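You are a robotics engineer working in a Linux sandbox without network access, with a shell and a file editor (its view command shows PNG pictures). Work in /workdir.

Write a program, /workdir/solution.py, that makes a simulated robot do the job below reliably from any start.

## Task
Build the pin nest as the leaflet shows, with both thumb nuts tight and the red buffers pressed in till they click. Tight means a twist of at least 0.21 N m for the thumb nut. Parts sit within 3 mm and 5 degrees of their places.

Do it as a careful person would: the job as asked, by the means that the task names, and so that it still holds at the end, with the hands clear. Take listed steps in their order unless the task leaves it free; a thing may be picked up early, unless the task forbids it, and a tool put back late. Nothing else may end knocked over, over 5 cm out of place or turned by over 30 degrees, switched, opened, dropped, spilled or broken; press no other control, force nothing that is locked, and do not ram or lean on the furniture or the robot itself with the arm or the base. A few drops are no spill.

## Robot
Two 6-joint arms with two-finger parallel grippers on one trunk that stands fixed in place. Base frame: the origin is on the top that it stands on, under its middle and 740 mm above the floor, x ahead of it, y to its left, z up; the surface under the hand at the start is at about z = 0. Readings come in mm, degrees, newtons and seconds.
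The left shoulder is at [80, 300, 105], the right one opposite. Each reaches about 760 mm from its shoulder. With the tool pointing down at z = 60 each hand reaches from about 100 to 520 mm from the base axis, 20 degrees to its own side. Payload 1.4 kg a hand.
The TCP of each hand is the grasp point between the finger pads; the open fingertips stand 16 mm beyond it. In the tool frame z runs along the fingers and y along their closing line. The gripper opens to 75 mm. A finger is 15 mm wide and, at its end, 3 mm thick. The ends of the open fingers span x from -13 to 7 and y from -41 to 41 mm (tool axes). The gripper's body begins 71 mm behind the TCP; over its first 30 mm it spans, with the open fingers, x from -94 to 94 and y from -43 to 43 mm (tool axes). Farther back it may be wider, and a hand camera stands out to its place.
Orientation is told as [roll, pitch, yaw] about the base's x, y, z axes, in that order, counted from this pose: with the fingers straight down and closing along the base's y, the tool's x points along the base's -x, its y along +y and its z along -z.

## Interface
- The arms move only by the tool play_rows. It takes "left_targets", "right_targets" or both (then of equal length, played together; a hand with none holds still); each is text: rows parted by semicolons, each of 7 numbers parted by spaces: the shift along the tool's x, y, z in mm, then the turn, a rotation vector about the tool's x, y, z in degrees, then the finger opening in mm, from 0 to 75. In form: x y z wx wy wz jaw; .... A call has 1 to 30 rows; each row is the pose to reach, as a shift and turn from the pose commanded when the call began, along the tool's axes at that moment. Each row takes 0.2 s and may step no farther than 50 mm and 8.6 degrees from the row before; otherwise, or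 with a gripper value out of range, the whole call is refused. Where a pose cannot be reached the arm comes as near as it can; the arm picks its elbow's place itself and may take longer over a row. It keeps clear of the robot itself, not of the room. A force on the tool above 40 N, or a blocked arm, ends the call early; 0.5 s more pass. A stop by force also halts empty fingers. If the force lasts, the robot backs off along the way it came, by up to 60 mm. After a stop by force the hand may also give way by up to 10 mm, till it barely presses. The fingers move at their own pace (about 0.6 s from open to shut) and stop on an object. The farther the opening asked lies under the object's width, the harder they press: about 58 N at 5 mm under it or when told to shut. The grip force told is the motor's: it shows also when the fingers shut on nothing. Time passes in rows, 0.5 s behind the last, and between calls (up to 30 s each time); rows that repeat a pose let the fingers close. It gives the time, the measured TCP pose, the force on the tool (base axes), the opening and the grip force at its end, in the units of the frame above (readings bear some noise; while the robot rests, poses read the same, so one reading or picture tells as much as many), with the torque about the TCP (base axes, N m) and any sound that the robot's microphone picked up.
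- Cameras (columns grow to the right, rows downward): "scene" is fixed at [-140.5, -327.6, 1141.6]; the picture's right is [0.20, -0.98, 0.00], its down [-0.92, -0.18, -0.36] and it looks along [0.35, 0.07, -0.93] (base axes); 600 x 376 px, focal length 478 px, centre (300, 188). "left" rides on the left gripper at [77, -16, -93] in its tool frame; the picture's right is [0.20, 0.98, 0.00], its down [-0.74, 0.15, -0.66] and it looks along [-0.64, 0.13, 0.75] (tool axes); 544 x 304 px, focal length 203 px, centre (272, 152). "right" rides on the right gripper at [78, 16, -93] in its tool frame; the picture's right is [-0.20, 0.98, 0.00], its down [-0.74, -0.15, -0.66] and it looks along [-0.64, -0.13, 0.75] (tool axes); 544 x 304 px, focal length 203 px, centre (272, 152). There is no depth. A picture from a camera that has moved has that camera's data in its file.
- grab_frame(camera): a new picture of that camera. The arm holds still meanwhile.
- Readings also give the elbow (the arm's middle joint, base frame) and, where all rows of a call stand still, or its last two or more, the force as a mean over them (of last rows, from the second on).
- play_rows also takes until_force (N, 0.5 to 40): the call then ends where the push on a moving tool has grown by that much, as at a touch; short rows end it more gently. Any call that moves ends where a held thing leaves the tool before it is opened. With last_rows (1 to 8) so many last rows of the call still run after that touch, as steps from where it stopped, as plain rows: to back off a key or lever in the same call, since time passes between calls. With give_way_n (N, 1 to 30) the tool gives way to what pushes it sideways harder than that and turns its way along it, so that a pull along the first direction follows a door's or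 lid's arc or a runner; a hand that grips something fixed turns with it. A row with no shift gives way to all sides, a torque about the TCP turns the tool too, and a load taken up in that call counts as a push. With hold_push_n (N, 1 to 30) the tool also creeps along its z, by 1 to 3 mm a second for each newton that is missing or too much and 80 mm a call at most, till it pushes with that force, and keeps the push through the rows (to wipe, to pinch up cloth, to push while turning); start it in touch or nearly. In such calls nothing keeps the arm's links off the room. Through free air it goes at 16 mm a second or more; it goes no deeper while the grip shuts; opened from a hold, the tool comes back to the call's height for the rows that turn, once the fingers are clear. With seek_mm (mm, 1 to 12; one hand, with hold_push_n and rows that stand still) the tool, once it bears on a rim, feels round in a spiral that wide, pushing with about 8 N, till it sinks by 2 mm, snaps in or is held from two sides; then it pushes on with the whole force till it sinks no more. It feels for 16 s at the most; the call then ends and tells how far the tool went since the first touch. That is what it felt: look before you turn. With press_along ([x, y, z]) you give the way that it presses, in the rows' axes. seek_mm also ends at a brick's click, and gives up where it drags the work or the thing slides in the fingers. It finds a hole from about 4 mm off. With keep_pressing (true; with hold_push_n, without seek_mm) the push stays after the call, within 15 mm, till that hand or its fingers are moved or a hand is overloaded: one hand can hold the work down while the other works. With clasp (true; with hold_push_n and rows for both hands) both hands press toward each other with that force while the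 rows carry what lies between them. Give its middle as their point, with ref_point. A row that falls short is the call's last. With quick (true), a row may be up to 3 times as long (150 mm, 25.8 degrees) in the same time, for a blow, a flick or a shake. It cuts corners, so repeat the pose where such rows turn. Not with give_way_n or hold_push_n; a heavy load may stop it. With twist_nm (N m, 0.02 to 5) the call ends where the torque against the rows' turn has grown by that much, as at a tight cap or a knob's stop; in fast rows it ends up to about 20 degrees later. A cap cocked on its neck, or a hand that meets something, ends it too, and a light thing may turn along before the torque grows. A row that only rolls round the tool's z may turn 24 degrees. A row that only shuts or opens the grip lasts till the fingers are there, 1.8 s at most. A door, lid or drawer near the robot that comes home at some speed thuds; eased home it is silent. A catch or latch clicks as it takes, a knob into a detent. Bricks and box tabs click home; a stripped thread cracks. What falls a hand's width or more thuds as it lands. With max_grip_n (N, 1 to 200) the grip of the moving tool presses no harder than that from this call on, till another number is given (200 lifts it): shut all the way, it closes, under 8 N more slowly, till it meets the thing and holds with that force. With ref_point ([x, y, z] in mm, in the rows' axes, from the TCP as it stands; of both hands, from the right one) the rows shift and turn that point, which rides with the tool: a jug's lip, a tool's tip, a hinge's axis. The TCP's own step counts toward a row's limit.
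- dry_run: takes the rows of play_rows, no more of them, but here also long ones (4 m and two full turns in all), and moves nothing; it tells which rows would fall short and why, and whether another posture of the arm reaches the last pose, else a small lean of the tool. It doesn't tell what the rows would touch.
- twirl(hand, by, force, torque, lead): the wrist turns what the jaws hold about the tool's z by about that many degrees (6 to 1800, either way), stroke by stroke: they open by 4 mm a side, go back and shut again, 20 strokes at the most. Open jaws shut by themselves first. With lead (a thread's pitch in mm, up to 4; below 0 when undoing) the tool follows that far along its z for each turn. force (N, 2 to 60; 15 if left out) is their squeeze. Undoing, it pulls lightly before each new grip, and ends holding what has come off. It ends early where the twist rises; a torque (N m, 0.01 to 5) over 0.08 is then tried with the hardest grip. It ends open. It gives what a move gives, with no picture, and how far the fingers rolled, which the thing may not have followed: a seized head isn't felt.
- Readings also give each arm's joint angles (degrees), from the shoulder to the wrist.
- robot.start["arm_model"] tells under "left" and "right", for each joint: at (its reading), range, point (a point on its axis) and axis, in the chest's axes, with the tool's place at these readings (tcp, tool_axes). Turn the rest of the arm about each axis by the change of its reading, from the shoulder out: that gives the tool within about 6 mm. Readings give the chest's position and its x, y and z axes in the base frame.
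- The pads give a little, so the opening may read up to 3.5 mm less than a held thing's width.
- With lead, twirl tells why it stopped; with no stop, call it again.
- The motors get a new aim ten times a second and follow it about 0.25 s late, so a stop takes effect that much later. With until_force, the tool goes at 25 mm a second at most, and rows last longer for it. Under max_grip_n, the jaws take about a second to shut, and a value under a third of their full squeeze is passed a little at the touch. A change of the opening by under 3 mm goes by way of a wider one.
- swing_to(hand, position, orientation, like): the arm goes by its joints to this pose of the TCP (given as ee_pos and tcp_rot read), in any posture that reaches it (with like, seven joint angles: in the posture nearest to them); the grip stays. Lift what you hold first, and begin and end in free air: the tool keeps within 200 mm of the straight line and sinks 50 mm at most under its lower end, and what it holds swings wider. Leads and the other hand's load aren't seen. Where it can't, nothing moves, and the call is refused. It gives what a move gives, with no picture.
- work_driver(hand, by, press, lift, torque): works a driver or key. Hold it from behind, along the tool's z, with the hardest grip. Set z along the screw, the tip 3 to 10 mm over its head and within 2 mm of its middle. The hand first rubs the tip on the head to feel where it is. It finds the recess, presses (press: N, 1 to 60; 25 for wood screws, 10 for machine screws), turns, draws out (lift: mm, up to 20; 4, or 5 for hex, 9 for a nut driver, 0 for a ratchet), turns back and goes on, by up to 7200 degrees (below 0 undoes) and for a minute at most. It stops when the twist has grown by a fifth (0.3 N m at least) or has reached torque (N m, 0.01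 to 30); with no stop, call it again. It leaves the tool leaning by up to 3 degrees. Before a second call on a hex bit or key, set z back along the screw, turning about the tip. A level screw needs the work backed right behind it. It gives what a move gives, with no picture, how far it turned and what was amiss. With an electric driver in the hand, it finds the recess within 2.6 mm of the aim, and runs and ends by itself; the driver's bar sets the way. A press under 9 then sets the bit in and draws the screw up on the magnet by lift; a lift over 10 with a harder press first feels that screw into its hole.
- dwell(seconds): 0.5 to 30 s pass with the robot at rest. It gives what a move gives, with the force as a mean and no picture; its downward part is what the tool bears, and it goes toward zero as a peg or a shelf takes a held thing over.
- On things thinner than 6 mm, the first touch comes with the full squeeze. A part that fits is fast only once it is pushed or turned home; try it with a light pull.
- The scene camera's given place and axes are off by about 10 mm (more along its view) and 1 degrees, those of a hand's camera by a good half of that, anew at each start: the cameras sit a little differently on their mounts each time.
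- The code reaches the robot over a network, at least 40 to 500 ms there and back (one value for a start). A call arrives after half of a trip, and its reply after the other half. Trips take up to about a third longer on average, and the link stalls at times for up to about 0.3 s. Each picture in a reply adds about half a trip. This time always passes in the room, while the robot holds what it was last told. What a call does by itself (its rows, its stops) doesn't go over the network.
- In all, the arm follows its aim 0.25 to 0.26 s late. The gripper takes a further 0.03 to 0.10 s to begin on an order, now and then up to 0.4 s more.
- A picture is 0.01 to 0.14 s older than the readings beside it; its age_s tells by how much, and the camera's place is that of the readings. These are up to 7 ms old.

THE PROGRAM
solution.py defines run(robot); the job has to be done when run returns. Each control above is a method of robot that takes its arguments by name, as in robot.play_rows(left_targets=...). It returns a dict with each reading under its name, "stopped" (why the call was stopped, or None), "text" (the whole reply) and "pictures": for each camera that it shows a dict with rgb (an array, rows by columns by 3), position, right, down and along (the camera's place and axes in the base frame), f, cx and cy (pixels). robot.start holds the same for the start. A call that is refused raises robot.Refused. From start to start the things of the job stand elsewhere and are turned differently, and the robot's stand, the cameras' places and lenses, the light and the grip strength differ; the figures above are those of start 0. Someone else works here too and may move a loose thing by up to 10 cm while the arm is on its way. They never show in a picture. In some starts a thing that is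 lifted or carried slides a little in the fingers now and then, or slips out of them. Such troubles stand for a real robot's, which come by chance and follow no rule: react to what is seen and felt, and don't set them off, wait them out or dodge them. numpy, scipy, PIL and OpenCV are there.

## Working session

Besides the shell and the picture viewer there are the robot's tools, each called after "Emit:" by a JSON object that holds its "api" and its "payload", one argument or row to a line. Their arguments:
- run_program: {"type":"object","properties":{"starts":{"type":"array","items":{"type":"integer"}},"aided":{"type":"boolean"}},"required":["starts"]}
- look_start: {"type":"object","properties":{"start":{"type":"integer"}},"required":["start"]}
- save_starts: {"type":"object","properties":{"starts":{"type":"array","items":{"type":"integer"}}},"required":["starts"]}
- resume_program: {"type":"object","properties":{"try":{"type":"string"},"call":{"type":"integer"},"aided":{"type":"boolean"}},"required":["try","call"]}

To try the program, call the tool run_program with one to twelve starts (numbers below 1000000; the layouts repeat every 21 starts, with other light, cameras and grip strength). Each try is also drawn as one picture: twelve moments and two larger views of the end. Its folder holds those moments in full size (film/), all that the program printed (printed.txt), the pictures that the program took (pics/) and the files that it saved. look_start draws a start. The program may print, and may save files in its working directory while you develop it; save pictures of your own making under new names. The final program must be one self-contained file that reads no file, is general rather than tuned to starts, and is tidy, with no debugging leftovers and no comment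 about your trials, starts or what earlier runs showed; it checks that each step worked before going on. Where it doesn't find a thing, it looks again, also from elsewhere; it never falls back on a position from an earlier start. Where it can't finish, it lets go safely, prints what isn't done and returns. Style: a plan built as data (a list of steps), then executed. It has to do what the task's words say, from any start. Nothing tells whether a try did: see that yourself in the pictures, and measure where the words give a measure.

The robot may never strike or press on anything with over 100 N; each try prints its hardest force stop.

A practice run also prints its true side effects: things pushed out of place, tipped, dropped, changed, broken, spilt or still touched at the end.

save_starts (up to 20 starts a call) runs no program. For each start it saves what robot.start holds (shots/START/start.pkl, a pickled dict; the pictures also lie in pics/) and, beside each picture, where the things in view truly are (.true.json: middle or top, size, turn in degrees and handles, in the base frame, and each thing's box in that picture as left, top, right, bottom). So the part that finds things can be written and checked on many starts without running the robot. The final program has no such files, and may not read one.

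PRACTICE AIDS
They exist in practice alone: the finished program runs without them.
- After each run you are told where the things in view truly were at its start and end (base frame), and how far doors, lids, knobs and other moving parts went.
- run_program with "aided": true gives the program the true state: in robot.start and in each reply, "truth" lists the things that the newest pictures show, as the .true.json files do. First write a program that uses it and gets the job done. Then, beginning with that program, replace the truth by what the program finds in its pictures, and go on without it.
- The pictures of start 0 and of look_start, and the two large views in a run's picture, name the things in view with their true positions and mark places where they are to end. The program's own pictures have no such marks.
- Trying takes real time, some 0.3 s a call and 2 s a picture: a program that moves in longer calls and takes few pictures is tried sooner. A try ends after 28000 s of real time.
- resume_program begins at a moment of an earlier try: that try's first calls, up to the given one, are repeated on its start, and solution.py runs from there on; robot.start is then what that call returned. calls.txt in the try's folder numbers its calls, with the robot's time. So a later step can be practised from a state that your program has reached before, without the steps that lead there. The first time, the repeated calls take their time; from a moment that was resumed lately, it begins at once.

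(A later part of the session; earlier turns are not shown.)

```bash
cd /workdir; cat src/h_planning.py; cat dev/ed.py; cat exp/dbg.py exp/quiet.py exp/e6.py exp/e15.py
```

```text
# ---------------------------------------------------------------- planning

# How a kind of part is held: its width between the pads, the opening to come down with, how far beyond the TCP
# the pads take it, at what height on the part, how far over that the hand stops to look,
# and at what leans it may be put down, the best first.
Hold = namedtuple("Hold", "width opening depth height hover leans")
HOLDS = {
    PIN: Hold(27, 49, 6, 37.5, 58, (0, 99)),
    SLEEVE: Hold(20, 40, 11, 8, 35, (0, 20, 35)),
    NUT: Hold(28, 42, 11, 9.5, 35, (0, 12, 22, 90, 100)),
    BUFFER: Hold(17.5, 42, 9, 22, 40, (0, 94, 115, 130)),
    KEEPER: Hold(34, 50, 10, 4, 40, ()),
}
TILTS = (0, 10, -10, 20, -20, 30, 38, -28, -36)
TAB_GRIP = 82.0
PIN_SHOULDER, PIN_COLLAR = {1: 48.3, -1: 51.5}, 19.0
NUT_OPENING = 37
SAFE_HEIGHT = 84.0
RELAY_COST = 120
FAVOURED_ROLLS = (0, 50, -50, 85, -85)
Stance = namedtuple("Stance", "cost tool")
NO_STANCE = Stance(np.inf, None)


def cheapest(options, default):
    return min((option for option in options if option[0] < np.inf), key=lambda option: option[0], default=default)


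def grip_at(shape, tilt, height=None, yaw=0):
    """The pose of a part in fingers that lean by `tilt` against its axis."""
    hold = HOLDS[shape]
    pads = tool_pose((0, TAB_GRIP * (shape is KEEPER), height or hold.height), yaw, tilt)
    return inverse(pads @ pose((0, 0, -hold.depth)))


def backed_off(shape, tool, floor=0.0):
    """A tool pose drawn back along the fingers till their open ends clear the floor, as far as they still hold the part."""
    hold = HOLDS[shape]
    lowest = out_of(tool, finger_points(hold.opening))[:, 2].min()
    return tool @ pose((0, 0, -np.clip((floor + 2.5 - lowest) / max(-tool[2, 2], 0.5), 0, 14.5 - hold.depth)))


def squared(grip):
    """The same grip of a round part, with the part's y turned to the fingers' closing line."""
    return grip @ pose(axes=rot_z(heading(grip[1]) - 90))


def tilt_in(grip):
    """How far the fingers lean against the axis of the part that they hold."""
    return np.arctan2(-grip[0, 2], -grip[2, 2]) / DEG


def grips_for(shape, lean=0.0):
    """The ways to take a part that leans by this much, each after how awkward it is."""
    ways = (1, -1)
    if shape is KEEPER:
        return [(abs(tilt), grip_at(shape, tilt, yaw=90 * way)) for tilt in TILTS for way in ways]
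    if lean < 25:
        return [(abs(tilt) / 2, grip_at(shape, tilt)) for tilt in TILTS]
    if shape is PIN:
        return [(effort + abs(slant) / 2, grip_at(shape, way * (lean - slant), height))
                for slant in (0, 12, -12, 24, -24, 36, -36, 48) for way in ways
                for effort, height in ((52 - 7 * way + 100 * (way < 0 and slant < -12), PIN_SHOULDER[way]), (220, PIN_COLLAR))]
    return [(200 - 4 * slant, grip_at(shape, way * (lean - slant))) for slant in (42, 38, 32, 20, 0, -20, -35) for way in ways]


def spun(shape, place):
    """The poses that a part cannot be told from, as far as a hand from above could use them."""
    if shape is KEEPER:
        spins = (0, 180)
    elif abs(place[2, 2]) > 0.9:
        spins = range(0, 360, 15)
    else:
        spins = heading(place[2]) + np.array([0, 180])[:, None] + [0, 12, -12, 24, -24, 34, -34]
    return [place @ pose(axes=rot_z(spin)) for spin in np.ravel(spins)]


def cramped(side, tool):
    """How far the hand or its camera comes into the space round the foot of an arm that the robot may keep it out of."""
    points = out_of(tool, [(-25, 0, -42), (80, -16 * side, -100)])
    across = np.min([length((points - arm_foot(one))[:, :2]) for one in SIDES.values()], 0)
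    return np.sum(np.maximum((152, 112) - np.hypot(across, np.maximum(points[:, 2] - 78, 0)), 0))


def headroom(hand, tool, height):
    """As much of this height over a tool pose as is within the arm's reach."""
    heights = height * np.array([1, 0.85, 0.7, 0.55, 0.4, 0.3])
    return next((height for height in heights if joint_room(hand.model.joints(raised(tool, height))) >= 3), 0)


def stance_cost(hand, scene, tool, jaw, rise, ignore):
    """How awkward a tool pose and the way up from it are; infinite if they are out of reach or blocked.

    After each setback another roll of the wrist is favoured, so that the same thing is not tried twice.
    """
    if tool[2, 2] > -0.5 or length(tool[:3, 3] - arm_foot(hand.side)) > 680:
        return np.inf
    if any(np.abs((tool - other) * [55, 55, 55, 1]).max() < 12 for other in hand.barred):
        return np.inf
    path = [hand.model.joints(raised(tool, height)) for height in (0, rise)]
    room = min(map(joint_room, path))
    if room < 3:
        return np.inf
    points = hand.points(path[0], jaw)
    if points[:, 2].min() < 0:
        return np.inf
    gap = scene.clearance(np.vstack([points + height * UP for height in np.arange(0, rise + 1, 12)]), ignore)
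    if gap < 0.3:
        return np.inf
    sway, roll = path[0][4] - 90, path[0][5] - FAVOURED_ROLLS[scene.setbacks % len(FAVOURED_ROLLS)]
    posture = (roll / 40) ** 2 + (sway / 15) ** 2 + 200 * tool[2, 1] ** 2 + 6 * cramped(hand.side, tool)
    return 60 / min(gap, 15) + 40 / min(room, 20) + posture


def best_stance(hand, scene, tools, jaw, rise, ignore):
    return cheapest((Stance(stance_cost(hand, scene, tool, jaw, rise, ignore), tool) for tool in tools), NO_STANCE)


def taking_stance(hand, scene, thing, place, grip):
    """The least awkward tool pose that takes a part in this grip.

    In a tight spot a finger may come down close by it, or the hand may come in low.
    """
    hold, floor = HOLDS[thing.shape], floor_under(out_of(place, [thing.shape.height / 2 * UP]), scene.besides(thing))[0]
    tools = [way @ inverse(grip) for way in spun(thing.shape, place)]
    asides = (0, 5, -5, 9, -9)[:5 if 25 < lean_of(place) < 155 else 3]
    best = NO_STANCE
    for effort, aside, rise in [*[(12 * abs(aside), aside, hold.hover) for aside in asides], (130, 0, 0.3 * hold.hover)]:
        if effort < best.cost:
            shifted = [backed_off(thing.shape, tool @ pose((0, aside, 0)), floor) for tool in tools]
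            cost, tool = best_stance(hand, scene, shifted, hold.opening, rise, [thing])
            best = cheapest([best, Stance(cost + effort, tool)], NO_STANCE)
    return best


def stroke_yaws(hand, scene, seat):
    """The longest run of yaws, counted from the stud's direction, through which a hand can turn a nut clockwise."""
    tcp = (scene.place_of(seat) @ inverse(grip_at(NUT, 0)))[:3, 3]
    bearing, ignore = heading(tcp - arm_foot(hand.side)), [hand.held, scene.fitted.get(seat)]
    runs = itertools.groupby(range(98, -99, -14),
                             lambda yaw: stance_cost(hand, scene, tool_pose(tcp, bearing + yaw), NUT_OPENING, 12, ignore) < np.inf)
    return max((list(run) for free, run in runs if free), key=len, default=[])


def seat_stance(hand, scene, seat, grip):
    """The tool pose that has a part in this grip in its seat; for a nut, it is the one that begins a stroke."""
    shape, place = shape_of(seat.kind), scene.place_of(seat)
    places = spun(shape, place)
    if shape is NUT:
        yaws = stroke_yaws(hand, scene, seat) if abs(tilt_in(grip)) < 8 else []
        ahead = heading(place[:3, 3] - arm_foot(hand.side)) - yaw_of(place @ inverse(grip))
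        places = [place @ pose(axes=rot_z(ahead + yaws[1 + scene.setbacks % 3]))] if len(yaws) > 9 else []
    tools = [place @ inverse(grip) for place in places]
    return best_stance(hand, scene, tools, HOLDS[shape].width + 6, SAFE_HEIGHT - seat.rest, [hand.held, scene.fitted.get(seat)])


def ways_on(hands, scene, seat, lean):
    """For a part that leans by this much: each hand and grip, after the effort of getting it to its seat from there."""
    shape, ways = shape_of(seat.kind), []
    for hand in hands:
        swung = seat_stance(hand, scene, seat, grip_at(shape, 20)) if shape is PIN and lean > 25 else None
        for effort, grip in grips_for(shape, lean):
            onward = swung or seat_stance(hand, scene, seat, inverse(backed_off(shape, inverse(grip))))
            ways.append((effort + min(onward.cost, RELAY_COST), hand, grip))
    return sorted(ways, key=lambda way: way[0])


def choose_part(hands, scene, seat):
    """The hand, the part and the tool pose with which to begin on a seat; parts that lie on the base come first."""
    best = (np.inf, None, None, None)
    parts, ways = scene.loose(seat.kind), cache(lambda lean: ways_on(hands, scene, seat, lean))
    for thing in sorted(parts, key=lambda thing: lean_of(thing.pose)):
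        off_base = BASE.footprint.distance(*into(scene.base.pose, thing.middle)[:2]) > 5
        for effort, hand, grip in ways(5 * round(lean_of(thing.pose) / 5)):
            effort += 25 * thing.misses + 300 * off_base
            if effort + 6 < best[0]:
                stance = taking_stance(hand, scene, thing, thing.pose, grip)
                best = min(best, (effort + stance.cost, hand, thing, stance.tool), key=lambda option: option[0])
    if best[0] == np.inf:
        raise Trouble(f"no {seat.kind} is in sight and in reach", parts[0].middle if parts else scene.last_seen.get(seat.kind))
    print("   chose", best[0] - 300, best[1].name, best[2].middle, "lean", lean_of(best[2].pose), "tilt", tilt_in(inverse(best[3]) @ best[2].pose), "spin", best[3][2, 1] / DEG)  #D
    return best[1:]


def choose_relay(hand, hands, scene, seat):
    """The tool pose that puts the held part down where it is best taken up again for its seat, or else where it came from."""
    thing, tilt = hand.held, tilt_in(hand.grip)
    shape, hold = thing.shape, HOLDS[thing.shape]
    spots = scene.free_spots(45, [thing])
    for lean in (lean for lean in hold.leans if abs(abs(tilt) - lean) < 58):
        rest, options = resting(shape, lean * np.sign(tilt)), []
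        for effort, taker, grip in ways_on(hands, scene, seat, 0 if lean < 45 else 92)[:3]:
            def detour(spot):
                stretch = sum((length(spot - arm_foot(one.side)) - 320) ** 2 for one in (hand, taker))
                return stretch / 800 + length(spot - hand.tool[:3, 3]) / 25
            for spot in sorted(spots, key=detour)[:45:3]:
                tools = [pose(spot, rot_z(yaw)) @ rest @ inverse(hand.grip) for yaw in range(0, 360, 20)]
                giving = best_stance(hand, scene, [raised(tool, 1.5) for tool in tools], hold.width + 9, hold.hover, [thing])
                if giving.tool is not None:
                    taking = taking_stance(taker, scene, thing, giving.tool @ hand.grip if lean > 45 else pose(spot), grip)
                    options.append((effort + detour(spot) + giving.cost + min(taking.cost, RELAY_COST), raised(giving.tool, -1.5)))
        if options:
            print("   relay", lean, cheapest(options, None)[0], cheapest(options, None)[1][:3, 3])  #D
            return cheapest(options, None)[1]
    rests = [raised(rest.pose, KEEPER_REST) for rest in scene.named("plate rest") if shape is KEEPER]
    tools = [raised(place @ inverse(hand.grip), 1.5) for home in [*rests, hand.source] for place in spun(shape, home)]
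    tool = best_stance(hand, scene, tools, hold.width + 9, 25, [thing]).tool
    if tool is None:
        raise Trouble(f"there is no room to put the {thing.kind} down")
    return raised(tool, -1.5)


def choose_swing(hand, scene, tilt):
    """A tool pose low over bare table, fingers down, from which the hand can also lean by `tilt`."""
    here = hand.tool[:3, 3]
    spots = scene.free_spots(45, [hand.held])
    for spot in sorted(spots, key=lambda spot: length(spot - here) + 2 * abs(length(spot - arm_foot(hand.side)) - 300)):
        def cost(yaw):
            return sum(stance_cost(hand, scene, tool_pose(spot + 68 * UP, yaw, one), 30, 20, [hand.held]) for one in (0, tilt))
        effort, yaw = cheapest([(cost(yaw), yaw) for yaw in range(0, 360, 20)], (np.inf, 0))
        if effort < 50:
            return tool_pose(spot + 68 * UP, yaw)
    raise Trouble("there is no room to swing the pin upright")


def viewpoints(hand, scene, point):
    """Tool poses from which a hand's camera sees a point on the table from different sides."""
    bearing, found = heading(point - arm_foot(hand.side)), []
    for turn in np.array([0, 70, -70]) + 20 * (scene.setbacks % 3 - 1):
        tools = [pose(point * [1, 1, 0], rot_z(bearing) @ rot_y(-tilt) @ rot_z(turn) @ FINGERS_DOWN) @ pose((0, 0, -away))
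                 for tilt, away in ((0, 115), (15, 120), (-15, 120), (30, 135), (42, 160), (-30, 135))]
        found += [tool for tool in tools if stance_cost(hand, scene, tool, 75, 0, ()) < 35][:1]
    return found


def cruising(joints):
    return np.array([joints[0], -5, 90, 78, 90, joints[5]])


def find_way(hand, scene, goal):
    """Waypoints in joint angles that take the hand and its load to `goal` clear of everything, or None."""
    load, jaw = hand.load(), max(hand.jaw, hand.opening)

    def gap(path):
        points = np.vstack([hand.points(joints, jaw, load) for joints in path])
        return min(scene.clearance(points, [hand.held]), points[:, 2].min() + 5), points[:, 2].min()

    def column(end):
        lifts = [hand.model.joints(raised(hand.model.tool(end), height)) for height in (25, 50, 75, 100)]
        return [end, *itertools.takewhile(lambda joints: joint_room(joints) > 2, lifts)]

    ups, downs = column(hand.joints), column(goal)
    highs = [top + share * (cruising(top) - top) for top in (ups[-1], downs[-1]) for share in (0.3, 0.6, 1)]
    for top, other in itertools.permutations((ups[-1], downs[-1])):
        aside = cruising(np.r_[min(top[0], 40), top[1:]])
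        highs += [np.r_[top[0], PARKED[1:]], np.r_[top[:5], other[5]], aside, np.r_[aside[:5], other[5]],
                  np.r_[other[0], top[1:]], np.r_[min(top[0], 65), top[1:]]]
    bent = [hand.model.joints(raised(hand.model.tool(top), 50)).clip(JOINT_MIN + 3, JOINT_MAX - 3) for top in (ups[-1], downs[-1])]
    nodes = [*ups, *highs, *[joints for joints in bent if joint_room(joints) > 0], *downs[::-1]]
    gaps = [gap([node])[0] for node in (hand.joints, goal)]
    costs = np.array([[12 + np.max(np.abs(a - b) * [1, 1, 1, 1, 1, 0.8]) for b in nodes] for a in nodes])
    checked = set()
    while True:
        previous = shortest_path(costs, indices=0, return_predecessors=True)[1]
        if previous[-1] < 0:
            return None
        way = [len(nodes) - 1]
        while way[0] != 0:
            way.insert(0, previous[way[0]])
        legs = [leg for leg in zip(way, way[1:]) if leg not in checked]
        if not legs:
            return [nodes[k] for k in way[1:]]
        for a, b in legs:
            checked.add((a, b))
            least, lowest = gap([nodes[a], *hand.between(nodes[a], nodes[b], 16)])
            if b < len(ups) or a >= len(nodes) - len(downs):
                costs[a, b] += 300 * max(min(gaps[0], gaps[-1], 4) - 1.5 - least, 0)
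            else:
                costs[a, b] += 25 * max(16 - least, 0) + 300 * max(4 - least, 0) + 4 * max(SAFE_HEIGHT + 6 - lowest, 0)
            costs[a, b] *= least > min(gaps[0], gaps[-1], 2) - 4
def sub(p,a,b):
    p='/workdir/src/'+p if '/' not in p else p
    s=open(p).read();assert s.count(a)==1,(p,a,s.count(a));open(p,'w').write(s.replace(a,b))
def span(p,a,b,new):
    p='/workdir/src/'+p;s=open(p).read();i=s.index(a);j=s.index(b,i) if b else len(s);open(p,'w').write(s[:i]+new+s[j:])
E,F,G,H,I='e_finding.py','f_scene.py','g_hand.py','h_planning.py','i_job.py'
import pickle,time,os,io,sys,traceback
np.set_printoptions(precision=2,suppress=True,linewidth=190)
TRACE=[0];T0=time.time()
def clock(): return 'real %.0f'%(time.time()-T0)
def trace(tag,view,shape,fit,guess,others):
    TRACE[0]+=1
    print('   #%d %s score %.2f seen %.2f moved'%(TRACE[0],tag,fit.score,fit.seen),step_between(guess,fit.pose))
    im=cv2.resize(np.ascontiguousarray(view.rgb[...,::-1]),None,fx=2,fy=2,interpolation=cv2.INTER_CUBIC)
    for u in view.outline(shape,fit.pose,others)[1]: cv2.circle(im,tuple(np.round(u*2+.5).astype(int).tolist()),1,(0,255,0),-1)
    cv2.imwrite('t%03d_%s.jpg'%(TRACE[0],tag),im)
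class Spy:
    def __init__(s,robot,n=0): s.r,s.n,s.start,s.Refused,s.truth,s.log=robot,n,robot.start,robot.Refused,None,[]
    def __getattr__(s,name):
        f=getattr(s.r,name)
        def g(**k):
            r=f(**k);s.n+=1;s.last=r
            if name=='grab_frame': s.truth=r.get('truth');s.log=s.log[-2:]+[s.truth or []]
            if 'heard' in r['text']: print('   HEARD',r['text'].partition('heard:')[2].strip(),'call',s.n)
            return r
        return g
NAMES={'brass pin':'brass datum','steel pin':'steel nest','sleeve':'sleeve','nut':'thumb nut','buffer':'push-in buffer','keeper':'keeper plate'}
def truths(w): return {(t['name'],*t['centre']):t for l in w.robot.log for t in l}.values()
def compare(w):
    for kind,name in NAMES.items():
        for t in truths(w):
            if name in t['name']:
                ours=min(w.scene.named(kind),key=lambda o:length(o.middle-t['centre']),default=None)
                d=999 if ours is None else length(ours.middle-t['centre'])
                if d>9 or t['tilt']>5: print('   truth',kind,t['centre'],'tilt',t['tilt'],'ours',None if ours is None else (ours.middle.round(),round(lean_of(ours.pose))))
def shapes(): return {k:v for k,v in globals().items() if isinstance(v,(Turned,Plate))}
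def save(w,name):
    ids={id(v):k for k,v in shapes().items()};ids[id(w.robot)]='robot'
    class P(pickle.Pickler):
        def persistent_id(s,o):
            if isinstance(o,View): return ('view',id(o),o.model,o.joints,o.error,o.camera)
            if isinstance(o,Sighting): return ('tuple','Sighting',*o)
            if isinstance(o,type) and o.__name__ in globals() and globals()[o.__name__] is o: return ('class',o.__name__)
            return ids.get(id(o))
    with open(name,'wb') as f: pickle.dump(w.robot.n,f);P(f).dump(w)
class SeatShim:
    def __new__(c,kind,spot,*r): return next(s for s in SEATS if s.kind==kind and np.allclose(s.spot,spot))
def restore(robot,name):
    views={}
    class U(pickle.Unpickler):
        def persistent_load(s,k):
            if k=='robot': return spy
            if isinstance(k,str): return globals()[k]
            if k[0]=='class': return SeatShim if k[1]=='Seat' else globals()[k[1]]
            if k[0]=='tuple': return globals()[k[1]](*k[2:])
            if k[1] not in views:
                v=views[k[1]]=View.__new__(View);v.model,v.joints,v.error,v.camera=k[2:]
            return views[k[1]]
    with open(name if name[0]=='/' else '/workdir/runs/'+name,'rb') as f:
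        spy=Spy(robot,pickle.load(f));w=U(f).load()
    for o,d in [(w,dict(hand=w.hands[0],base_seen=None)),(w.scene,dict(fitted={},setbacks=0,last_seen={},overlooked=Counter())),*[(h,dict(heard='',source=None,stance=h.command,barred=[])) for h in w.hands],*[(t,dict(misses=0,fastened=False)) for t in w.scene.things]]:
        for k,v in d.items(): o.__dict__.setdefault(k,v)
    return w
def dump(tag,w,views,point):
    n='d%04d_%s'%(w.robot.n,tag);save(w,n+'.pkl')
    with open(n+'.views','wb') as f: pickle.dump((point,[(v.rgb,v.focal,v.model.side,v.joints,v.camera,v.free) for v in views],list(truths(w))),f)
def finish(w):
    try: carry_out(w)
    except Exception: print(traceback.format_exc());save(w,'crash.pkl');return
    left=pending(w.scene);w.withdraw(left[0].seat if left else None);print('LEFT',[s.name for s in left],clock())
def begin(robot):
    w=Workshop(Spy(robot));w.look_round();save(w,'s0.pkl')
    for t in w.scene.things[5:]: print(t.kind,t.middle.round(),round(lean_of(t.pose)),end='; ')
    print('missing',dict(w.scene.missing()));return w
import builtins
LOG=open('log.txt','a')
def print(*a,**k):
    builtins.print(*a,**k,file=LOG,flush=True)
    s=str(a[0]) if a else ''
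    if s.startswith(('LEFT','Traceback','missing')) or ': ' in s and s[0]!=' ' and 'that way' not in s: builtins.print(*a)
def run(robot): finish(begin(robot))
def run(robot):
    if robot.start['time']<1: return finish(begin(robot))
    w=restore(robot,'024_start1/s10.pkl');w.hand=w.hands[1];w.scene.note_seated();print([s.name for s in pending(w.scene)],[h.joints for h in w.hands]);finish(w)
```

```bash
cd /workdir; cat -n src/i_job.py | sed -n 1,300p
```

```text
     1	
     2	
     3	# ---------------------------------------------------------------- handling parts
     4	
     5	FULL_GRIP, LIGHT_GRIP = 200, 12
     6	TIGHT_TWIST = 0.5
     7	THREAD_PITCH = 1.05
     8	PIN_PIVOT = 43 * UP
     9	FINGERTIP = 15.3
    10	WOBBLE = (0.8, 1, 1.2, 1.3, 1.4, 1.4, 1.2, 1, 0.6)
    11	
    12	
    13	def stood_up(place, foot):
    14	    """The same pose turned upright by the shortest way, with its foot at the given point."""
    15	    axis = np.cross(place[:3, 2], UP)
    16	    return pose(foot, rot_vector(unit(axis) * lean_of(place)) @ place[:3, :3])
    17	
    18	
    19	def pads_in(grip, shape):
    20	    """The point between the pads at which they bear on a part, in the tool's frame."""
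    21	    return out_of(grip, (0, TAB_GRIP * (shape is KEEPER), HOLDS[shape].height))
    22	
    23	
    24	def can_swing(hand):
    25	    """Whether a hand has a pin crosswise by its shoulder, and well between the pads."""
    26	    crosswise = hand.held.shape is PIN and abs(tilt_in(hand.grip)) > 48
    27	    return crosswise and hand.opening < 29 and out_of(hand.grip, PIN_SHOULDER[1] * UP)[2] < 9.5
    28	
    29	
    30	class Workshop:
    31	    """The two hands and the scene; one hand works at a time while the other is parked."""
    32	
    33	    def __init__(self, robot):
    34	        self.robot = robot
    35	        self.hands = [Hand(robot, name) for name in SIDES]
    36	        self.hand = self.hands[0]
    37	        self.scene = Scene([hand.model for hand in self.hands])
    38	        self.base_seen = None
    39	
    40	    # -- going about
    41	
    42	    def park(self, hand):
    43	        if np.abs(hand.joints - PARKED).max() > 5:
    44	            way = find_way(hand, self.scene, PARKED)
    45	            if way is None:
    46	                raise Trouble(f"the {hand.name} hand finds no clear way back")
    47	            hand.follow(way, rest=0, pause=1)
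    48	
    49	    def use(self, hand):
    50	        if hand is not self.hand:
    51	            self.park(self.hand)
    52	        self.hand = hand
    53	
    54	    def travel(self, tool, rise=0):
    55	        """Go to this high over a tool pose, if there is a clear way and the robot would let the hand come down to it."""
    56	        hand = self.hand
    57	        way = find_way(hand, self.scene, hand.model.joints(raised(tool, rise)))
    58	        if way is None or not hand.may_follow(way, hand.model.joints(tool)):
    59	            hand.barred.append(tool)
    60	            raise Barred(f"the {hand.name} hand cannot get there that way")
    61	        hand.stance, self.base_seen = tool, None
    62	        hand.follow(way, pause=1)
    63	
    64	    # -- looking
    65	
    66	    def sweep_table(self, hand):
    67	        """Views of all the table round one arm, from other places after each setback."""
    68	        self.use(hand)
    69	        self.park(hand)
    70	        hand.jaw, shots = 75.0, []
    71	        for joints in SURVEY:
    72	            hand.follow([np.array(joints, float) - [9 * (self.scene.setbacks % 3), 0, 0, 0, 0, 0]])
    73	            shots.append(hand.grab())
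    74	        hand.follow([PARKED], rest=0)
    75	        if self.scene.base is None:
    76	            hand.model.fit_mount([frame for frame, _, _ in shots], hand.opening)
    77	        return [View(frame, hand.model, joints, jaw) for frame, joints, jaw in shots]
    78	
    79	    def look_round(self):
    80	        """Calibrate the arms and find everything on the table."""
    81	        scene, views = self.scene, []
    82	        for hand in self.hands:
    83	            hand.follow([np.array([hand.joints[0], -5, 90, 78, 90, 0]), PARKED], rest=0)
    84	        for scene.setbacks in range(3):
    85	            views += [view for hand in self.hands for view in self.sweep_table(hand)]
    86	            if scene.base or scene.calibrate(views):
    87	                scene.take_stock(views)
    88	            if not scene.missing():
    89	                break
    90	        if scene.base is None:
    91	            raise Trouble("the base is not in sight")
    92	        scene.map_clutter(views)
    93	
    94	    def search(self, point):
    95	        """Look for parts round a point, and all over the table if that leaves one missing."""
    96	        scene, views = self.scene, []
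    97	        hand = max(self.hands, key=lambda one: len(viewpoints(one, scene, point)) + 0.5 * (one is self.hand))
    98	        self.use(hand)
    99	        for tool in viewpoints(hand, scene, point):
   100	            with suppress(Trouble):
   101	                self.travel(tool)
   102	                hand.set_jaw(75.0)
   103	                views.append(hand.look())
   104	        dump("search", self, views, point)  #D
   105	        scene.follow_base(views)
   106	        scene.check_round(point, views)
   107	        scene.take_stock(views, length((FINE.points - point)[..., :2]) < 180)
   108	        print("   searched", point, len(views), "missing", dict(scene.missing()))  #D
   109	        for hand in sorted(self.hands, key=lambda one: one is not self.hand):
   110	            if scene.missing():
   111	                views += self.sweep_table(hand)
   112	                dump("sweep", self, views, point)  #D
   113	                scene.take_stock(views)
   114	                print("   swept; missing", dict(scene.missing()))  #D
   115	        scene.find_fallen(views)
   116	        compare(self)  #D
   117	
   118	    def see_part(self, thing, reach=9):
   119	        """Update where a loose part is from a new picture."""
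   120	        view, others = self.hand.look(), self.scene.besides(thing)
   121	        shifts = table_shifts(reach, 1.5)
   122	        scores = np.nan_to_num(view.shifted_scores(thing.shape, thing.pose, shifts)) - length(shifts) / 100
   123	        start = nudged(thing.pose, np.r_[shifts[scores.argmax()], 0, 0, 0])
   124	        doubt = resting_doubt(thing.pose, reach / 2) + view.doubt_at(thing.place)
   125	        fit = fit_outline([view], thing.shape, thing.pose, doubt, (3, 3, 2, 2), others, start)
   126	        trace("part", view, thing.shape, fit, thing.pose, others)  #D
   127	        if fit.score < 0.45:
   128	            raise Trouble(f"the {thing.kind} is not where it was")
   129	        thing.pose = fit.pose
   130	
   131	    def neighbours(self, thing):
   132	        """The other things, shifted as the base is in the pictures taken since the hand came here."""
   133	        move = np.eye(4) if self.base_seen is None else self.base_seen @ inverse(self.scene.base.pose)
   134	        return [other if other is self.hand.held else Thing(other.kind, other.shape, move @ other.pose)
   135	                for other in self.scene.besides(thing)]
   136	
   137	    def see_base(self, view):
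   138	        """Where the base is in this view, or where it was last seen if this shows too little of it."""
   139	        base = self.scene.base
   140	        guess, others = base.pose if self.base_seen is None else self.base_seen, self.neighbours(base)
   141	        fit = fit_outline([view], BASE, guess, 4 * view.doubt_at(base.place), (6, 4, 3, 2, 2), others)
   142	        trace("base", view, BASE, fit, guess, others)  #D
   143	        if fit.score <= 0.5 and fit.seen > 0.25:
   144	            raise Trouble("the base is not where it was")
   145	        self.base_seen = fit.pose if fit.score > 0.5 else guess
   146	        return self.base_seen
   147	
   148	    def see_held(self, view, shift=1.5, sink=2.5, slides=(0,), turns=(0,), pivot=None, least=0.4):
   149	        """Update where the held part sits in the fingers, in which it may have slid down or turned by the given amounts."""
   150	        hand = self.hand
   151	        tool, thing = hand.tool, hand.held
   152	        others = [other for other in self.neighbours(thing) if other.shape is PIN]
   153	        pads = out_of(tool, pads_in(hand.grip, thing.shape) if pivot is None else out_of(hand.grip, pivot))
   154	        axes = np.kron(np.eye(2), tool[:3, :3])
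   155	        slack = axes @ spread(0.1, 0.1, 0.1, 0.7, 4, 1) @ axes.T + spread(shift, shift, sink, 0, 0, 0)
   156	        fits = []
   157	        for slide, turn in itertools.product(slides, turns):
   158	            guess = pose(pads - slide * UP, rot_vector(turn * tool[:3, 1])) @ pose(-pads) @ tool @ hand.grip
   159	            to_part = lever(guess[:3, 3] - pads + slide * UP)
   160	            fit = fit_outline([view], thing.shape, guess, to_part @ slack @ to_part.T, (8, 6, 4, 3, 2, 2), others)
   161	            fits.append((0.04 * (slide > 0) + 0.04 * (turn != 0) - fit.score, fit))
   162	        fit = cheapest(fits, None)[1]
   163	        trace("held", view, thing.shape, fit, tool @ hand.grip, others)  #D
   164	        if fit.score > least:
   165	            hand.grip = inverse(tool) @ fit.pose
   166	        elif fit.seen > 0.15:
   167	            raise Trouble(f"the {thing.kind} is not in the fingers as it was")
   168	        thing.pose = tool @ hand.grip
   169	
   170	    def see_carried(self, view):
   171	        try:
   172	            self.see_held(view, slides=(0, 4, 8), turns=(0, 10, -10), least=0.5)
   173	        except Trouble:
   174	            self.see_held(view, 3, 3, slides=range(0, 25, 6), turns=range(-48, 49, 12))
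   175	
   176	    # -- taking and putting down
   177	
   178	    def come_down(self, thing, tool, opening):
   179	        """Bring the hand to a pose at a part, looking at the part on the way."""
   180	        hand, grip = self.hand, inverse(tool) @ thing.pose
   181	        pads = pads_in(grip, thing.shape)
   182	        hand.jaw = opening
   183	        self.travel(tool, headroom(hand, tool, HOLDS[thing.shape].hover))
   184	        thing.misses += 1
   185	        self.see_part(thing)
   186	        above = raised(thing.pose @ inverse(grip), 7)
   187	        hand.slide(above)
   188	        if hand.tool[2, 3] > above[2, 3] + 16:
   189	            raise hand.give_up_stance(f"something is in the way to the {thing.kind}")
   190	        hand.settle(above, pads, 4)
   191	        self.see_part(thing, 3)
   192	        target = out_of(thing.pose @ inverse(grip), pads)
   193	        hand.reach_down(pads, target)
   194	        print("   off by", out_of(hand.tool, pads) - target)  #D
   195	        if length(out_of(hand.tool, pads) - target) > 3.5:
   196	            raise hand.give_up_stance(f"the hand does not get to the {thing.kind}")
   197	
   198	    def pick(self, thing, tool):
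   199	        hand, hold = self.hand, HOLDS[thing.shape]
   200	        self.come_down(thing, tool, hold.opening)
   201	        hand.set_jaw(0, max_grip_n=FULL_GRIP)
   202	        print("   width", hand.opening, hand.reply[hand.name + "_gripper_force"])  #D
   203	        if not hold.width - 4.5 < hand.opening < (2 * PIN.radius if thing.shape is PIN else hold.width + 2.5):
   204	            raise Trouble(f"the fingers missed the {thing.kind}")
   205	        hand.held, hand.grip = thing, inverse(hand.tool) @ thing.pose
   206	        if thing.shape is not KEEPER:
   207	            hand.grip = squared(hand.grip)
   208	        hand.grip[1, 3] -= pads_in(hand.grip, thing.shape)[1]
   209	        try:
   210	            self.see_held(hand.look(), 1.5, 0.5)
   211	        except Trouble:
   212	            hand.held = None
   213	            raise
   214	        hand.source, thing.misses = thing.pose, thing.misses - 1
   215	        print("   grip", hand.grip[:3, 3], tilt_in(hand.grip))  #D
   216	
   217	    def let_go(self, opening, rise):
   218	        hand = self.hand
   219	        hand.held.pose, hand.held = hand.tool @ hand.grip, None
   220	        hand.set_jaw(opening)
   221	        hand.rise(rise)
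   222	
   223	    def swing_upright(self):
   224	        """Ease the grip on a pin that was taken lying, so that its own weight turns it foot down."""
   225	        hand = self.hand
   226	        way = np.sign(tilt_in(hand.grip))
   227	        tilt = -40 * way
   228	        tool = choose_swing(hand, self.scene, tilt)
   229	        self.travel(tool)
   230	        self.see_carried(hand.look())
   231	        for force in (2, 1, 1):
   232	            hand.set_jaw(0, max_grip_n=force)
   233	            hand.slide(tool @ pose(axes=rot_y(-tilt)), 8)
   234	            hand.wait(3)
   235	            print("   eased to", hand.reply[hand.name + "_gripper_force"])  #D
   236	            hand.set_jaw(0, max_grip_n=FULL_GRIP)
   237	            self.see_held(hand.look(), 2, 2, turns=-way * np.arange(0, abs(tilt_in(hand.grip)) + 30, 8), pivot=PIN_PIVOT)
   238	            print("   swung to", tilt_in(hand.grip), "lean", lean_of(hand.held.pose), into(hand.grip, [0, 0, 7]))  #D
   239	            if way * tilt_in(hand.grip) < 20 + 8 * way:
   240	                break
   241	
   242	    def put_down(self, tool):
   243	        hand = self.hand
   244	        thing, hold = hand.held, HOLDS[hand.held.shape]
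   245	        place = tool @ hand.grip
   246	        self.travel(tool, 25)
   247	        with suppress(Trouble):
   248	            self.see_carried(hand.look())
   249	        pads = pads_in(hand.grip, thing.shape)
   250	        goal = place @ inverse(hand.grip)
   251	        hand.slide(raised(goal, 6), 10)
   252	        hand.settle(raised(goal, 6), pads, 2)
   253	        hand.press(raised(goal, -1), pads, WEIGHTS[thing.shape] + 1)
   254	        self.let_go(hand.opening + 10, hold.hover)
   255	        if thing.kind in KINDS:
   256	            lean = min(KINDS[thing.kind].leans, key=lambda lean: abs(lean - lean_of(place)))
   257	            thing.pose = pose(thing.middle * [1, 1, 0], rot_z(heading(place[:3, 2]))) @ resting(thing.shape, lean)
   258	        self.see_part(thing)
   259	
   260	    def fetch(self, seat):
   261	        """Get a part for a seat into a hand that can put it there; tells the tool's pose at the seat."""
   262	        for _ in range(5):
   263	            if self.hand.held is None:
   264	                hand, thing, tool = choose_part(self.hands, self.scene, seat)
   265	                self.use(hand)
   266	                self.pick(thing, tool)
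   267	            hand = self.hand
   268	            if can_swing(hand):
   269	                self.swing_upright()
   270	            stance = seat_stance(hand, self.scene, seat, hand.grip)
   271	            if stance.tool is not None:
   272	                return stance.tool
   273	            self.put_down(choose_relay(hand, self.hands, self.scene, seat))
   274	        raise Trouble(f"the {seat.kind} cannot be brought to its place")
   275	
   276	    # -- fitting
   277	
   278	    def sight(self, seat, carried=False):
   279	        """Look at the held part and the base; tells the point at which the part's foot enters its seat."""
   280	        view = self.hand.look()
   281	        if carried:
   282	            self.see_carried(view)
   283	        else:
   284	            self.see_held(view, 0.7, 0.7, least=0.3)
   285	        entry = out_of(self.see_base(view), (*seat.spot, seat.entry))
   286	        print("   foot from entry", self.hand.held.place - entry, self.hand.held.pose[:2, 2] / DEG)  #D
   287	        return entry
   288	
   289	    def engage(self, seat):
   290	        """Fetch a part and bring its foot into the mouth of its hole or over the top of its stud; tells that point."""
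   291	        tool = self.fetch(seat)
   292	        hand = self.hand
   293	        thing = hand.held
   294	        self.travel(tool, SAFE_HEIGHT - seat.rest)
   295	        entry = self.sight(seat, carried=True)
   296	        hand.heard = ""
   297	        for _ in range(5):
   298	            goal = stood_up(thing.pose, entry + 5 * UP) @ inverse(hand.grip)
   299	            hand.slide(goal, 14)
   300	            hand.settle(goal, hand.grip[:3, 3], 2.5)
```

```bash
cd /workdir; cat -n src/i_job.py | sed -n 300,570p
```

```text
   300	            hand.settle(goal, hand.grip[:3, 3], 2.5)
   301	            entry = self.sight(seat)
   302	            foot = hand.grip[:3, 3]
   303	            hand.trim(foot, entry)
   304	            hand.land(foot, entry - 11 * UP, WOBBLE)
   305	            print("   landed", out_of(hand.tool, foot) - entry)  #D
   306	            entry = self.sight(seat)
   307	            miss = thing.place - entry
   308	            if hand.snapped or miss[2] < seat.caught - seat.entry and length(miss[:2]) < np.clip(-0.7 * miss[2], 2.2, 4.5):
   309	                return entry
   310	            hand.rise(6)
   311	        raise Trouble(f"the {thing.kind} does not find its place")
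   312	
   313	    def lower(self, foot, force):
   314	        """Take the held part straight down till its foot is at a point, and bear on it."""
   315	        hand = self.hand
   316	        hand.press(stood_up(hand.tool @ hand.grip, foot) @ inverse(hand.grip), hand.grip[:3, 3], force)
   317	        print("   lowered", out_of(hand.tool, hand.grip[:3, 3]) - foot, hand.reply[hand.name + "_force"], hand.heard)  #D
   318	
   319	    def confirm(self, seat, thing):
   320	        """Check in a new picture that a part sits in its seat."""
   321	        view = self.hand.look()
   322	        thing.pose = self.scene.place_of(seat)
   323	        seen = self.see_base(view) @ pose((*seat.spot, seat.rest))
   324	        others = self.neighbours(thing)
   325	        fit = fit_outline([view], thing.shape, seen, spread(0.5, 0.5, 3, 1.5, 1.5, 0.3), (5, 4, 3, 2, 2), others)
   326	        trace("seated", view, thing.shape, fit, seen, others)  #D
   327	        miss = step_between(raised(seen, 1), fit.pose)
   328	        if fit.score < 0.4 or length(miss[:3]) > 2.8 or length(miss[3:]) > 3:
   329	            thing.pose = nudged(thing.pose, miss * (fit.score > 0.4))
   330	            raise Trouble(f"the {thing.kind} does not sit in its place")
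   331	        self.scene.fitted[seat] = thing
   332	
   333	    def fit_loosely(self, seat):
   334	        """Put a pin in its hole or a sleeve on its stud."""
   335	        entry = self.engage(seat)
   336	        hand, thing, foot = self.hand, self.hand.held, entry - (seat.entry - seat.rest) * UP
   337	        self.lower(foot, WEIGHTS[thing.shape] + 2)
   338	        if out_of(hand.tool, hand.grip[:3, 3])[2] > foot[2] + 2:
   339	            hand.land(hand.grip[:3, 3], foot - 5 * UP, WOBBLE)
   340	            print("   eased", out_of(hand.tool, hand.grip[:3, 3]) - foot)  #D
   341	        self.let_go(HOLDS[thing.shape].width + 7, 45)
   342	        self.confirm(seat, thing)
   343	
   344	    def sight_keeper(self):
   345	        """Look at the held keeper and the base; tells the base's pose, turned as the keeper is."""
   346	        view = self.hand.look()
   347	        self.see_held(view, slides=(0, 3), turns=(0, 6, -6))
   348	        base = turned_like(self.see_base(view), self.hand.held.pose, 180)
   349	        print("   keeper from base", step_between(base, self.hand.held.pose))  #D
   350	        return base
   351	
   352	    def fit_keeper(self, seat):
   353	        """Lower the keeper over the pins, whose cones lead it, and on over the studs."""
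   354	        tool = self.fetch(seat)
   355	        hand = self.hand
   356	        keeper = hand.held
   357	        self.travel(tool, headroom(hand, tool, SAFE_HEIGHT + 6 - seat.rest))
   358	        self.see_carried(hand.look())
   359	        for heights in ((seat.entry + 6, seat.entry - 4), *[(seat.entry - 2, seat.entry - 6)] * 3):
   360	            for height in heights:
   361	                base = self.sight_keeper()
   362	                goal = raised(base, height) @ inverse(hand.grip)
   363	                hand.slide(goal, 10)
   364	                hand.settle(goal, hand.grip[:3, 3], 2)
   365	            hand.press(raised(base, seat.rest) @ inverse(hand.grip), hand.grip[:3, 3], WEIGHTS[KEEPER] + 2, 4)
   366	            if into(self.sight_keeper(), keeper.place)[2] < seat.caught:
   367	                self.let_go(HOLDS[KEEPER].opening, 60)
   368	                return self.confirm(seat, keeper)
   369	        raise Trouble("the keeper does not go down over the pins")
   370	
   371	    def set_on(self, seat):
   372	        """Put a nut on its stud or a buffer in its hole, and keep hold of it."""
   373	        self.engage(seat)
   374	        self.scene.fitted[seat] = self.hand.held
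   375	
   376	    def hand_to_seat(self, seat, grips):
   377	        """Go on with the hand that best gets at the part in a seat in one of these grips; tells the tool's pose there."""
   378	        scene = self.scene
   379	        stances = [(*seat_stance(hand, scene, seat, grip), hand) for hand in self.hands for grip in grips]
   380	        _, tool, hand = cheapest(stances, (*NO_STANCE, None))
   381	        if hand is None:
   382	            raise Trouble(f"no hand can get at the {seat.kind}")
   383	        self.use(hand)
   384	        return raised(tool, scene.fitted[seat].place[2] - scene.place_of(seat)[2, 3])
   385	
   386	    # -- fastening
   387	
   388	    def see_nut(self, seat):
   389	        """Look at a nut on its stud; tells where its foot is, and how far it has yet to go down."""
   390	        view, nut = self.hand.look(), self.scene.fitted[seat]
   391	        base, others = self.see_base(view), self.neighbours(nut)
   392	        guesses = [base @ pose((*seat.spot, height)) for height in np.arange(seat.rest, seat.entry, 3)]
   393	        fits = [fit_outline([view], NUT, guess, spread(0.4, 0.4, 2, 0.3, 0.3, 0.3), others=others) for guess in guesses]
   394	        fit = max(fits, key=lambda fit: fit.score)
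   395	        trace("nut", view, NUT, fit, guesses[0], others)  #D
   396	        if fit.score < 0.45:
   397	            raise Trouble("the nut is not on its stud")
   398	        height = into(base, fit.pose[:3, 3])[2] - seat.rest
   399	        nut.pose = raised(self.scene.place_of(seat), height)
   400	        print("   nut height", round(height, 2), "tcp off", self.hand.tool[:3, 3] - fit.pose[:3, 3])  #D
   401	        return fit.pose[:3, 3], height
   402	
   403	    def tighten_nut(self, seat):
   404	        """Run a nut down its stud stroke by stroke, feeling for its seat near the end, and pull it tight."""
   405	        nut = self.scene.fitted[seat]
   406	        if self.hand.held is not nut:
   407	            self.pick(nut, self.hand_to_seat(seat, [grip_at(NUT, 0)]))
   408	        hand = self.hand
   409	        first, *_, last = stroke_yaws(hand, self.scene, seat)
   410	        descent = THREAD_PITCH * (first - last) / 360
   411	        foot, height = self.see_nut(seat)
   412	        tool, hand.held = stood_up(hand.tool @ hand.grip, foot) @ inverse(hand.grip), None
   413	        hand.set_jaw(0, max_grip_n=LIGHT_GRIP)
   414	        for count in range(int(12 / descent)):
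   415	            try:
   416	                hand.spin(tool, foot, last, 18 if count else 8, 0, **({"twist_nm": 0.12} if height < 2.4 * descent else {}))
   417	            except Stopped as stop:  #D
   418	                print("   ", stop)  #D
   419	                if self.see_nut(seat)[1] < 1.5 and self.pull_tight(tool, foot, last):  #D
   420	                    break  #D
   421	            except Stopped:
   422	                if self.see_nut(seat)[1] < 1.5 and self.pull_tight(tool, foot, last):
   423	                    break
   424	            print("   stroke", count, hand.tool[:3, 3] - foot, hand.opening, hand.twist, hand.reply["time"])  #D
   425	            hand.spin(pose(foot - descent * UP) @ inverse(grip_at(NUT, 0)), foot, first, 21, NUT_OPENING)
   426	            foot, height = self.see_nut(seat) if count % 3 == 0 or height < 4 * descent else (foot - descent * UP, height - descent)
   427	            tool = pose(foot) @ inverse(grip_at(NUT, 0))
   428	        else:
   429	            raise Trouble("the nut does not come tight")
   430	        nut.fastened = True
   431	        hand.set_jaw(NUT_OPENING)
   432	        hand.rise(45)
   433	
   434	    def pull_tight(self, tool, foot, last):
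   435	        """Go on turning a seated nut with the hardest grip; tells whether the twist came up to the mark."""
   436	        hand, tight = self.hand, False
   437	        hand.set_jaw(0, max_grip_n=FULL_GRIP)
   438	        for yaw in np.arange(hand.yaw_about(foot) - 4, last - 5, -3.5)[:15]:
   439	            hand.spin(tool, foot, yaw, 10, 0)
   440	            print("   twist", round(yaw), hand.twist, (joints_for(hand.side, hand.command) - hand.reading)[5].round(2), hand.heard)  #D
   441	            if tight := hand.twist > TIGHT_TWIST:
   442	                break
   443	        hand.take_over()
   444	        hand.set_jaw(0, max_grip_n=LIGHT_GRIP)
   445	        return tight
   446	
   447	    def push_with_fingertips(self, seat):
   448	        """Bear on the top of a buffer with shut fingers, harder each time, till it is heard to snap in."""
   449	        buffer, over_it = self.scene.fitted[seat], BUFFER.height + FINGERTIP + 1 - HOLDS[BUFFER].depth
   450	        tool = self.hand_to_seat(seat, [grip_at(BUFFER, 0, over_it)])
   451	        hand = self.hand
   452	        hand.heard = ""
   453	        self.come_down(buffer, tool, 0)
   454	        goal = raised(hand.tool, self.scene.place_of(seat)[2, 3] - buffer.place[2] - 1)
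   455	        for force in (12, 20, 28):
   456	            if not hand.snapped:
   457	                hand.press(goal, FINGERTIP * UP, force)
   458	                print("   pushed", hand.tool[:3, 3] - goal[:3, 3], hand.reply[hand.name + "_force"], hand.heard)  #D
   459	        hand.rise(35)
   460	        hand.set_jaw(HOLDS[BUFFER].opening)
   461	
   462	    def press_buffer(self, seat):
   463	        """Press a buffer into its hole till it clicks: as it is held, or else from above."""
   464	        buffer, hand = self.scene.fitted[seat], self.hand
   465	        if hand.held is buffer:
   466	            if not hand.snapped:
   467	                self.lower(out_of(self.base_seen, (*seat.spot, seat.rest)), 15)
   468	                hand.take_over()
   469	            self.let_go(HOLDS[BUFFER].width + 7, 45)
   470	        else:
   471	            self.push_with_fingertips(seat)
   472	        buffer.fastened = self.hand.snapped
   473	        if not buffer.fastened:
   474	            raise Trouble("the buffer has not clicked")
   475	        self.confirm(seat, buffer)
   476	
   477	    # -- when a step has gone wrong
   478	
   479	    def free_hand(self, seat):
   480	        """Get the working hand empty and up in the air."""
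   481	        hand, scene = self.hand, self.scene
   482	        if hand.held in scene.fitted.values():
   483	            hand.held = None
   484	        if hand.held is not None and not hand.gripping:
   485	            hand.held.pose = hand.tool @ hand.grip
   486	            scene.forget(hand.held)
   487	            hand.held = None
   488	        if hand.held is None:
   489	            hand.set_jaw(min(hand.opening + 8, 75))
   490	        hand.rise(max(110 - hand.tool[2, 3], 10))
   491	        if hand.held is not None:
   492	            self.put_down(choose_relay(hand, self.hands, scene, seat))
   493	
   494	    def recover(self, seat, trouble):
   495	        """Free the hand, and find out where the parts round the place of the trouble now are."""
   496	        point = self.hand.tool[:3, 3] if trouble.place is None else trouble.place
   497	        self.scene.setbacks += 1
   498	        self.free_hand(seat)
   499	        self.search(point)
   500	
   501	    def withdraw(self, seat):
   502	        """Leave both hands empty and clear of the work."""
   503	        hand = self.hand
   504	        with suppress(Trouble):
   505	            self.free_hand(seat)
   506	        with suppress(Trouble):
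   507	            if hand.held is not None:
   508	                hand.press(raised(hand.tool, -out_of(hand.tool, hand.load())[:, 2].min()), np.zeros(3), 3)
   509	                self.let_go(HOLDS[hand.held.shape].opening, 80)
   510	        with suppress(Trouble):
   511	            self.park(hand)
   512	
   513	
   514	# ---------------------------------------------------------------- the plan
   515	
   516	Step = namedtuple("Step", "name action seat fastens")
   517	PLAN = [
   518	    Step("brass pin in the middle hole", Workshop.fit_loosely, PIN_SEATS[0], False),
   519	    *[Step(f"steel pin {k} in its hole", Workshop.fit_loosely, seat, False) for k, seat in enumerate(PIN_SEATS[1:], 1)],
   520	    *[Step(f"sleeve {k} on its stud", Workshop.fit_loosely, seat, False) for k, seat in enumerate(SLEEVE_SEATS, 1)],
   521	    Step("keeper over the pins", Workshop.fit_keeper, KEEPER_SEAT, False),
   522	    *[step for k, seat in enumerate(NUT_SEATS, 1) for step in (
   523	        Step(f"thumb nut {k} on its stud", Workshop.set_on, seat, False),
   524	        Step(f"thumb nut {k} tight", Workshop.tighten_nut, seat, True))],
   525	    *[step for k, seat in enumerate(BUFFER_SEATS, 1) for step in (
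   526	        Step(f"buffer {k} in its hole", Workshop.set_on, seat, False),
   527	        Step(f"buffer {k} clicked home", Workshop.press_buffer, seat, True))],
   528	]
   529	MOST_TROUBLES_A_STEP = 9
   530	
   531	
   532	def pending(scene):
   533	    """The steps of the plan that are not done."""
   534	    return [step for step in PLAN if step.seat not in scene.fitted or step.fastens and not scene.fitted[step.seat].fastened]
   535	
   536	
   537	def carry_out(shop):
   538	    """Take the steps in their order; after a trouble, take stock and go on with the first one that is not done."""
   539	    troubles, upset = Counter(), None
   540	    while steps := pending(shop.scene):
   541	        step = steps[0]
   542	        print("\n==", step.name, "upset" * bool(upset), "t", max(hand.reply["time"] for hand in shop.hands), "call", shop.robot.n, clock())  #D
   543	        try:
   544	            if upset:
   545	                shop.recover(step.seat, upset)
   546	            else:
   547	                step.action(shop, step.seat)
   548	            upset = None
   549	            save(shop, "c%04d.pkl" % shop.robot.n)  #D
   550	        except Trouble as trouble:
   551	            print(f"{step.name}: {trouble}")
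   552	            save(shop, "x%04d.pkl" % shop.robot.n)  #D
   553	            barred = isinstance(trouble, Barred)
   554	            troubles[step], upset = troubles[step] + (0.05 if barred else 1), upset if barred else trouble
   555	            if troubles[step] >= MOST_TROUBLES_A_STEP:
   556	                return
   557	
   558	
   559	def run(robot):
   560	    shop = Workshop(robot)
   561	    try:
   562	        shop.look_round()
   563	        carry_out(shop)
   564	    except Exception as error:
   565	        print(f"The work is broken off: {error!r}")
   566	    left = pending(shop.scene)
   567	    shop.withdraw(left[0].seat if left else None)
   568	    print("Not done: " + "; ".join(step.name for step in left) if left else "The pin nest is built.")
```

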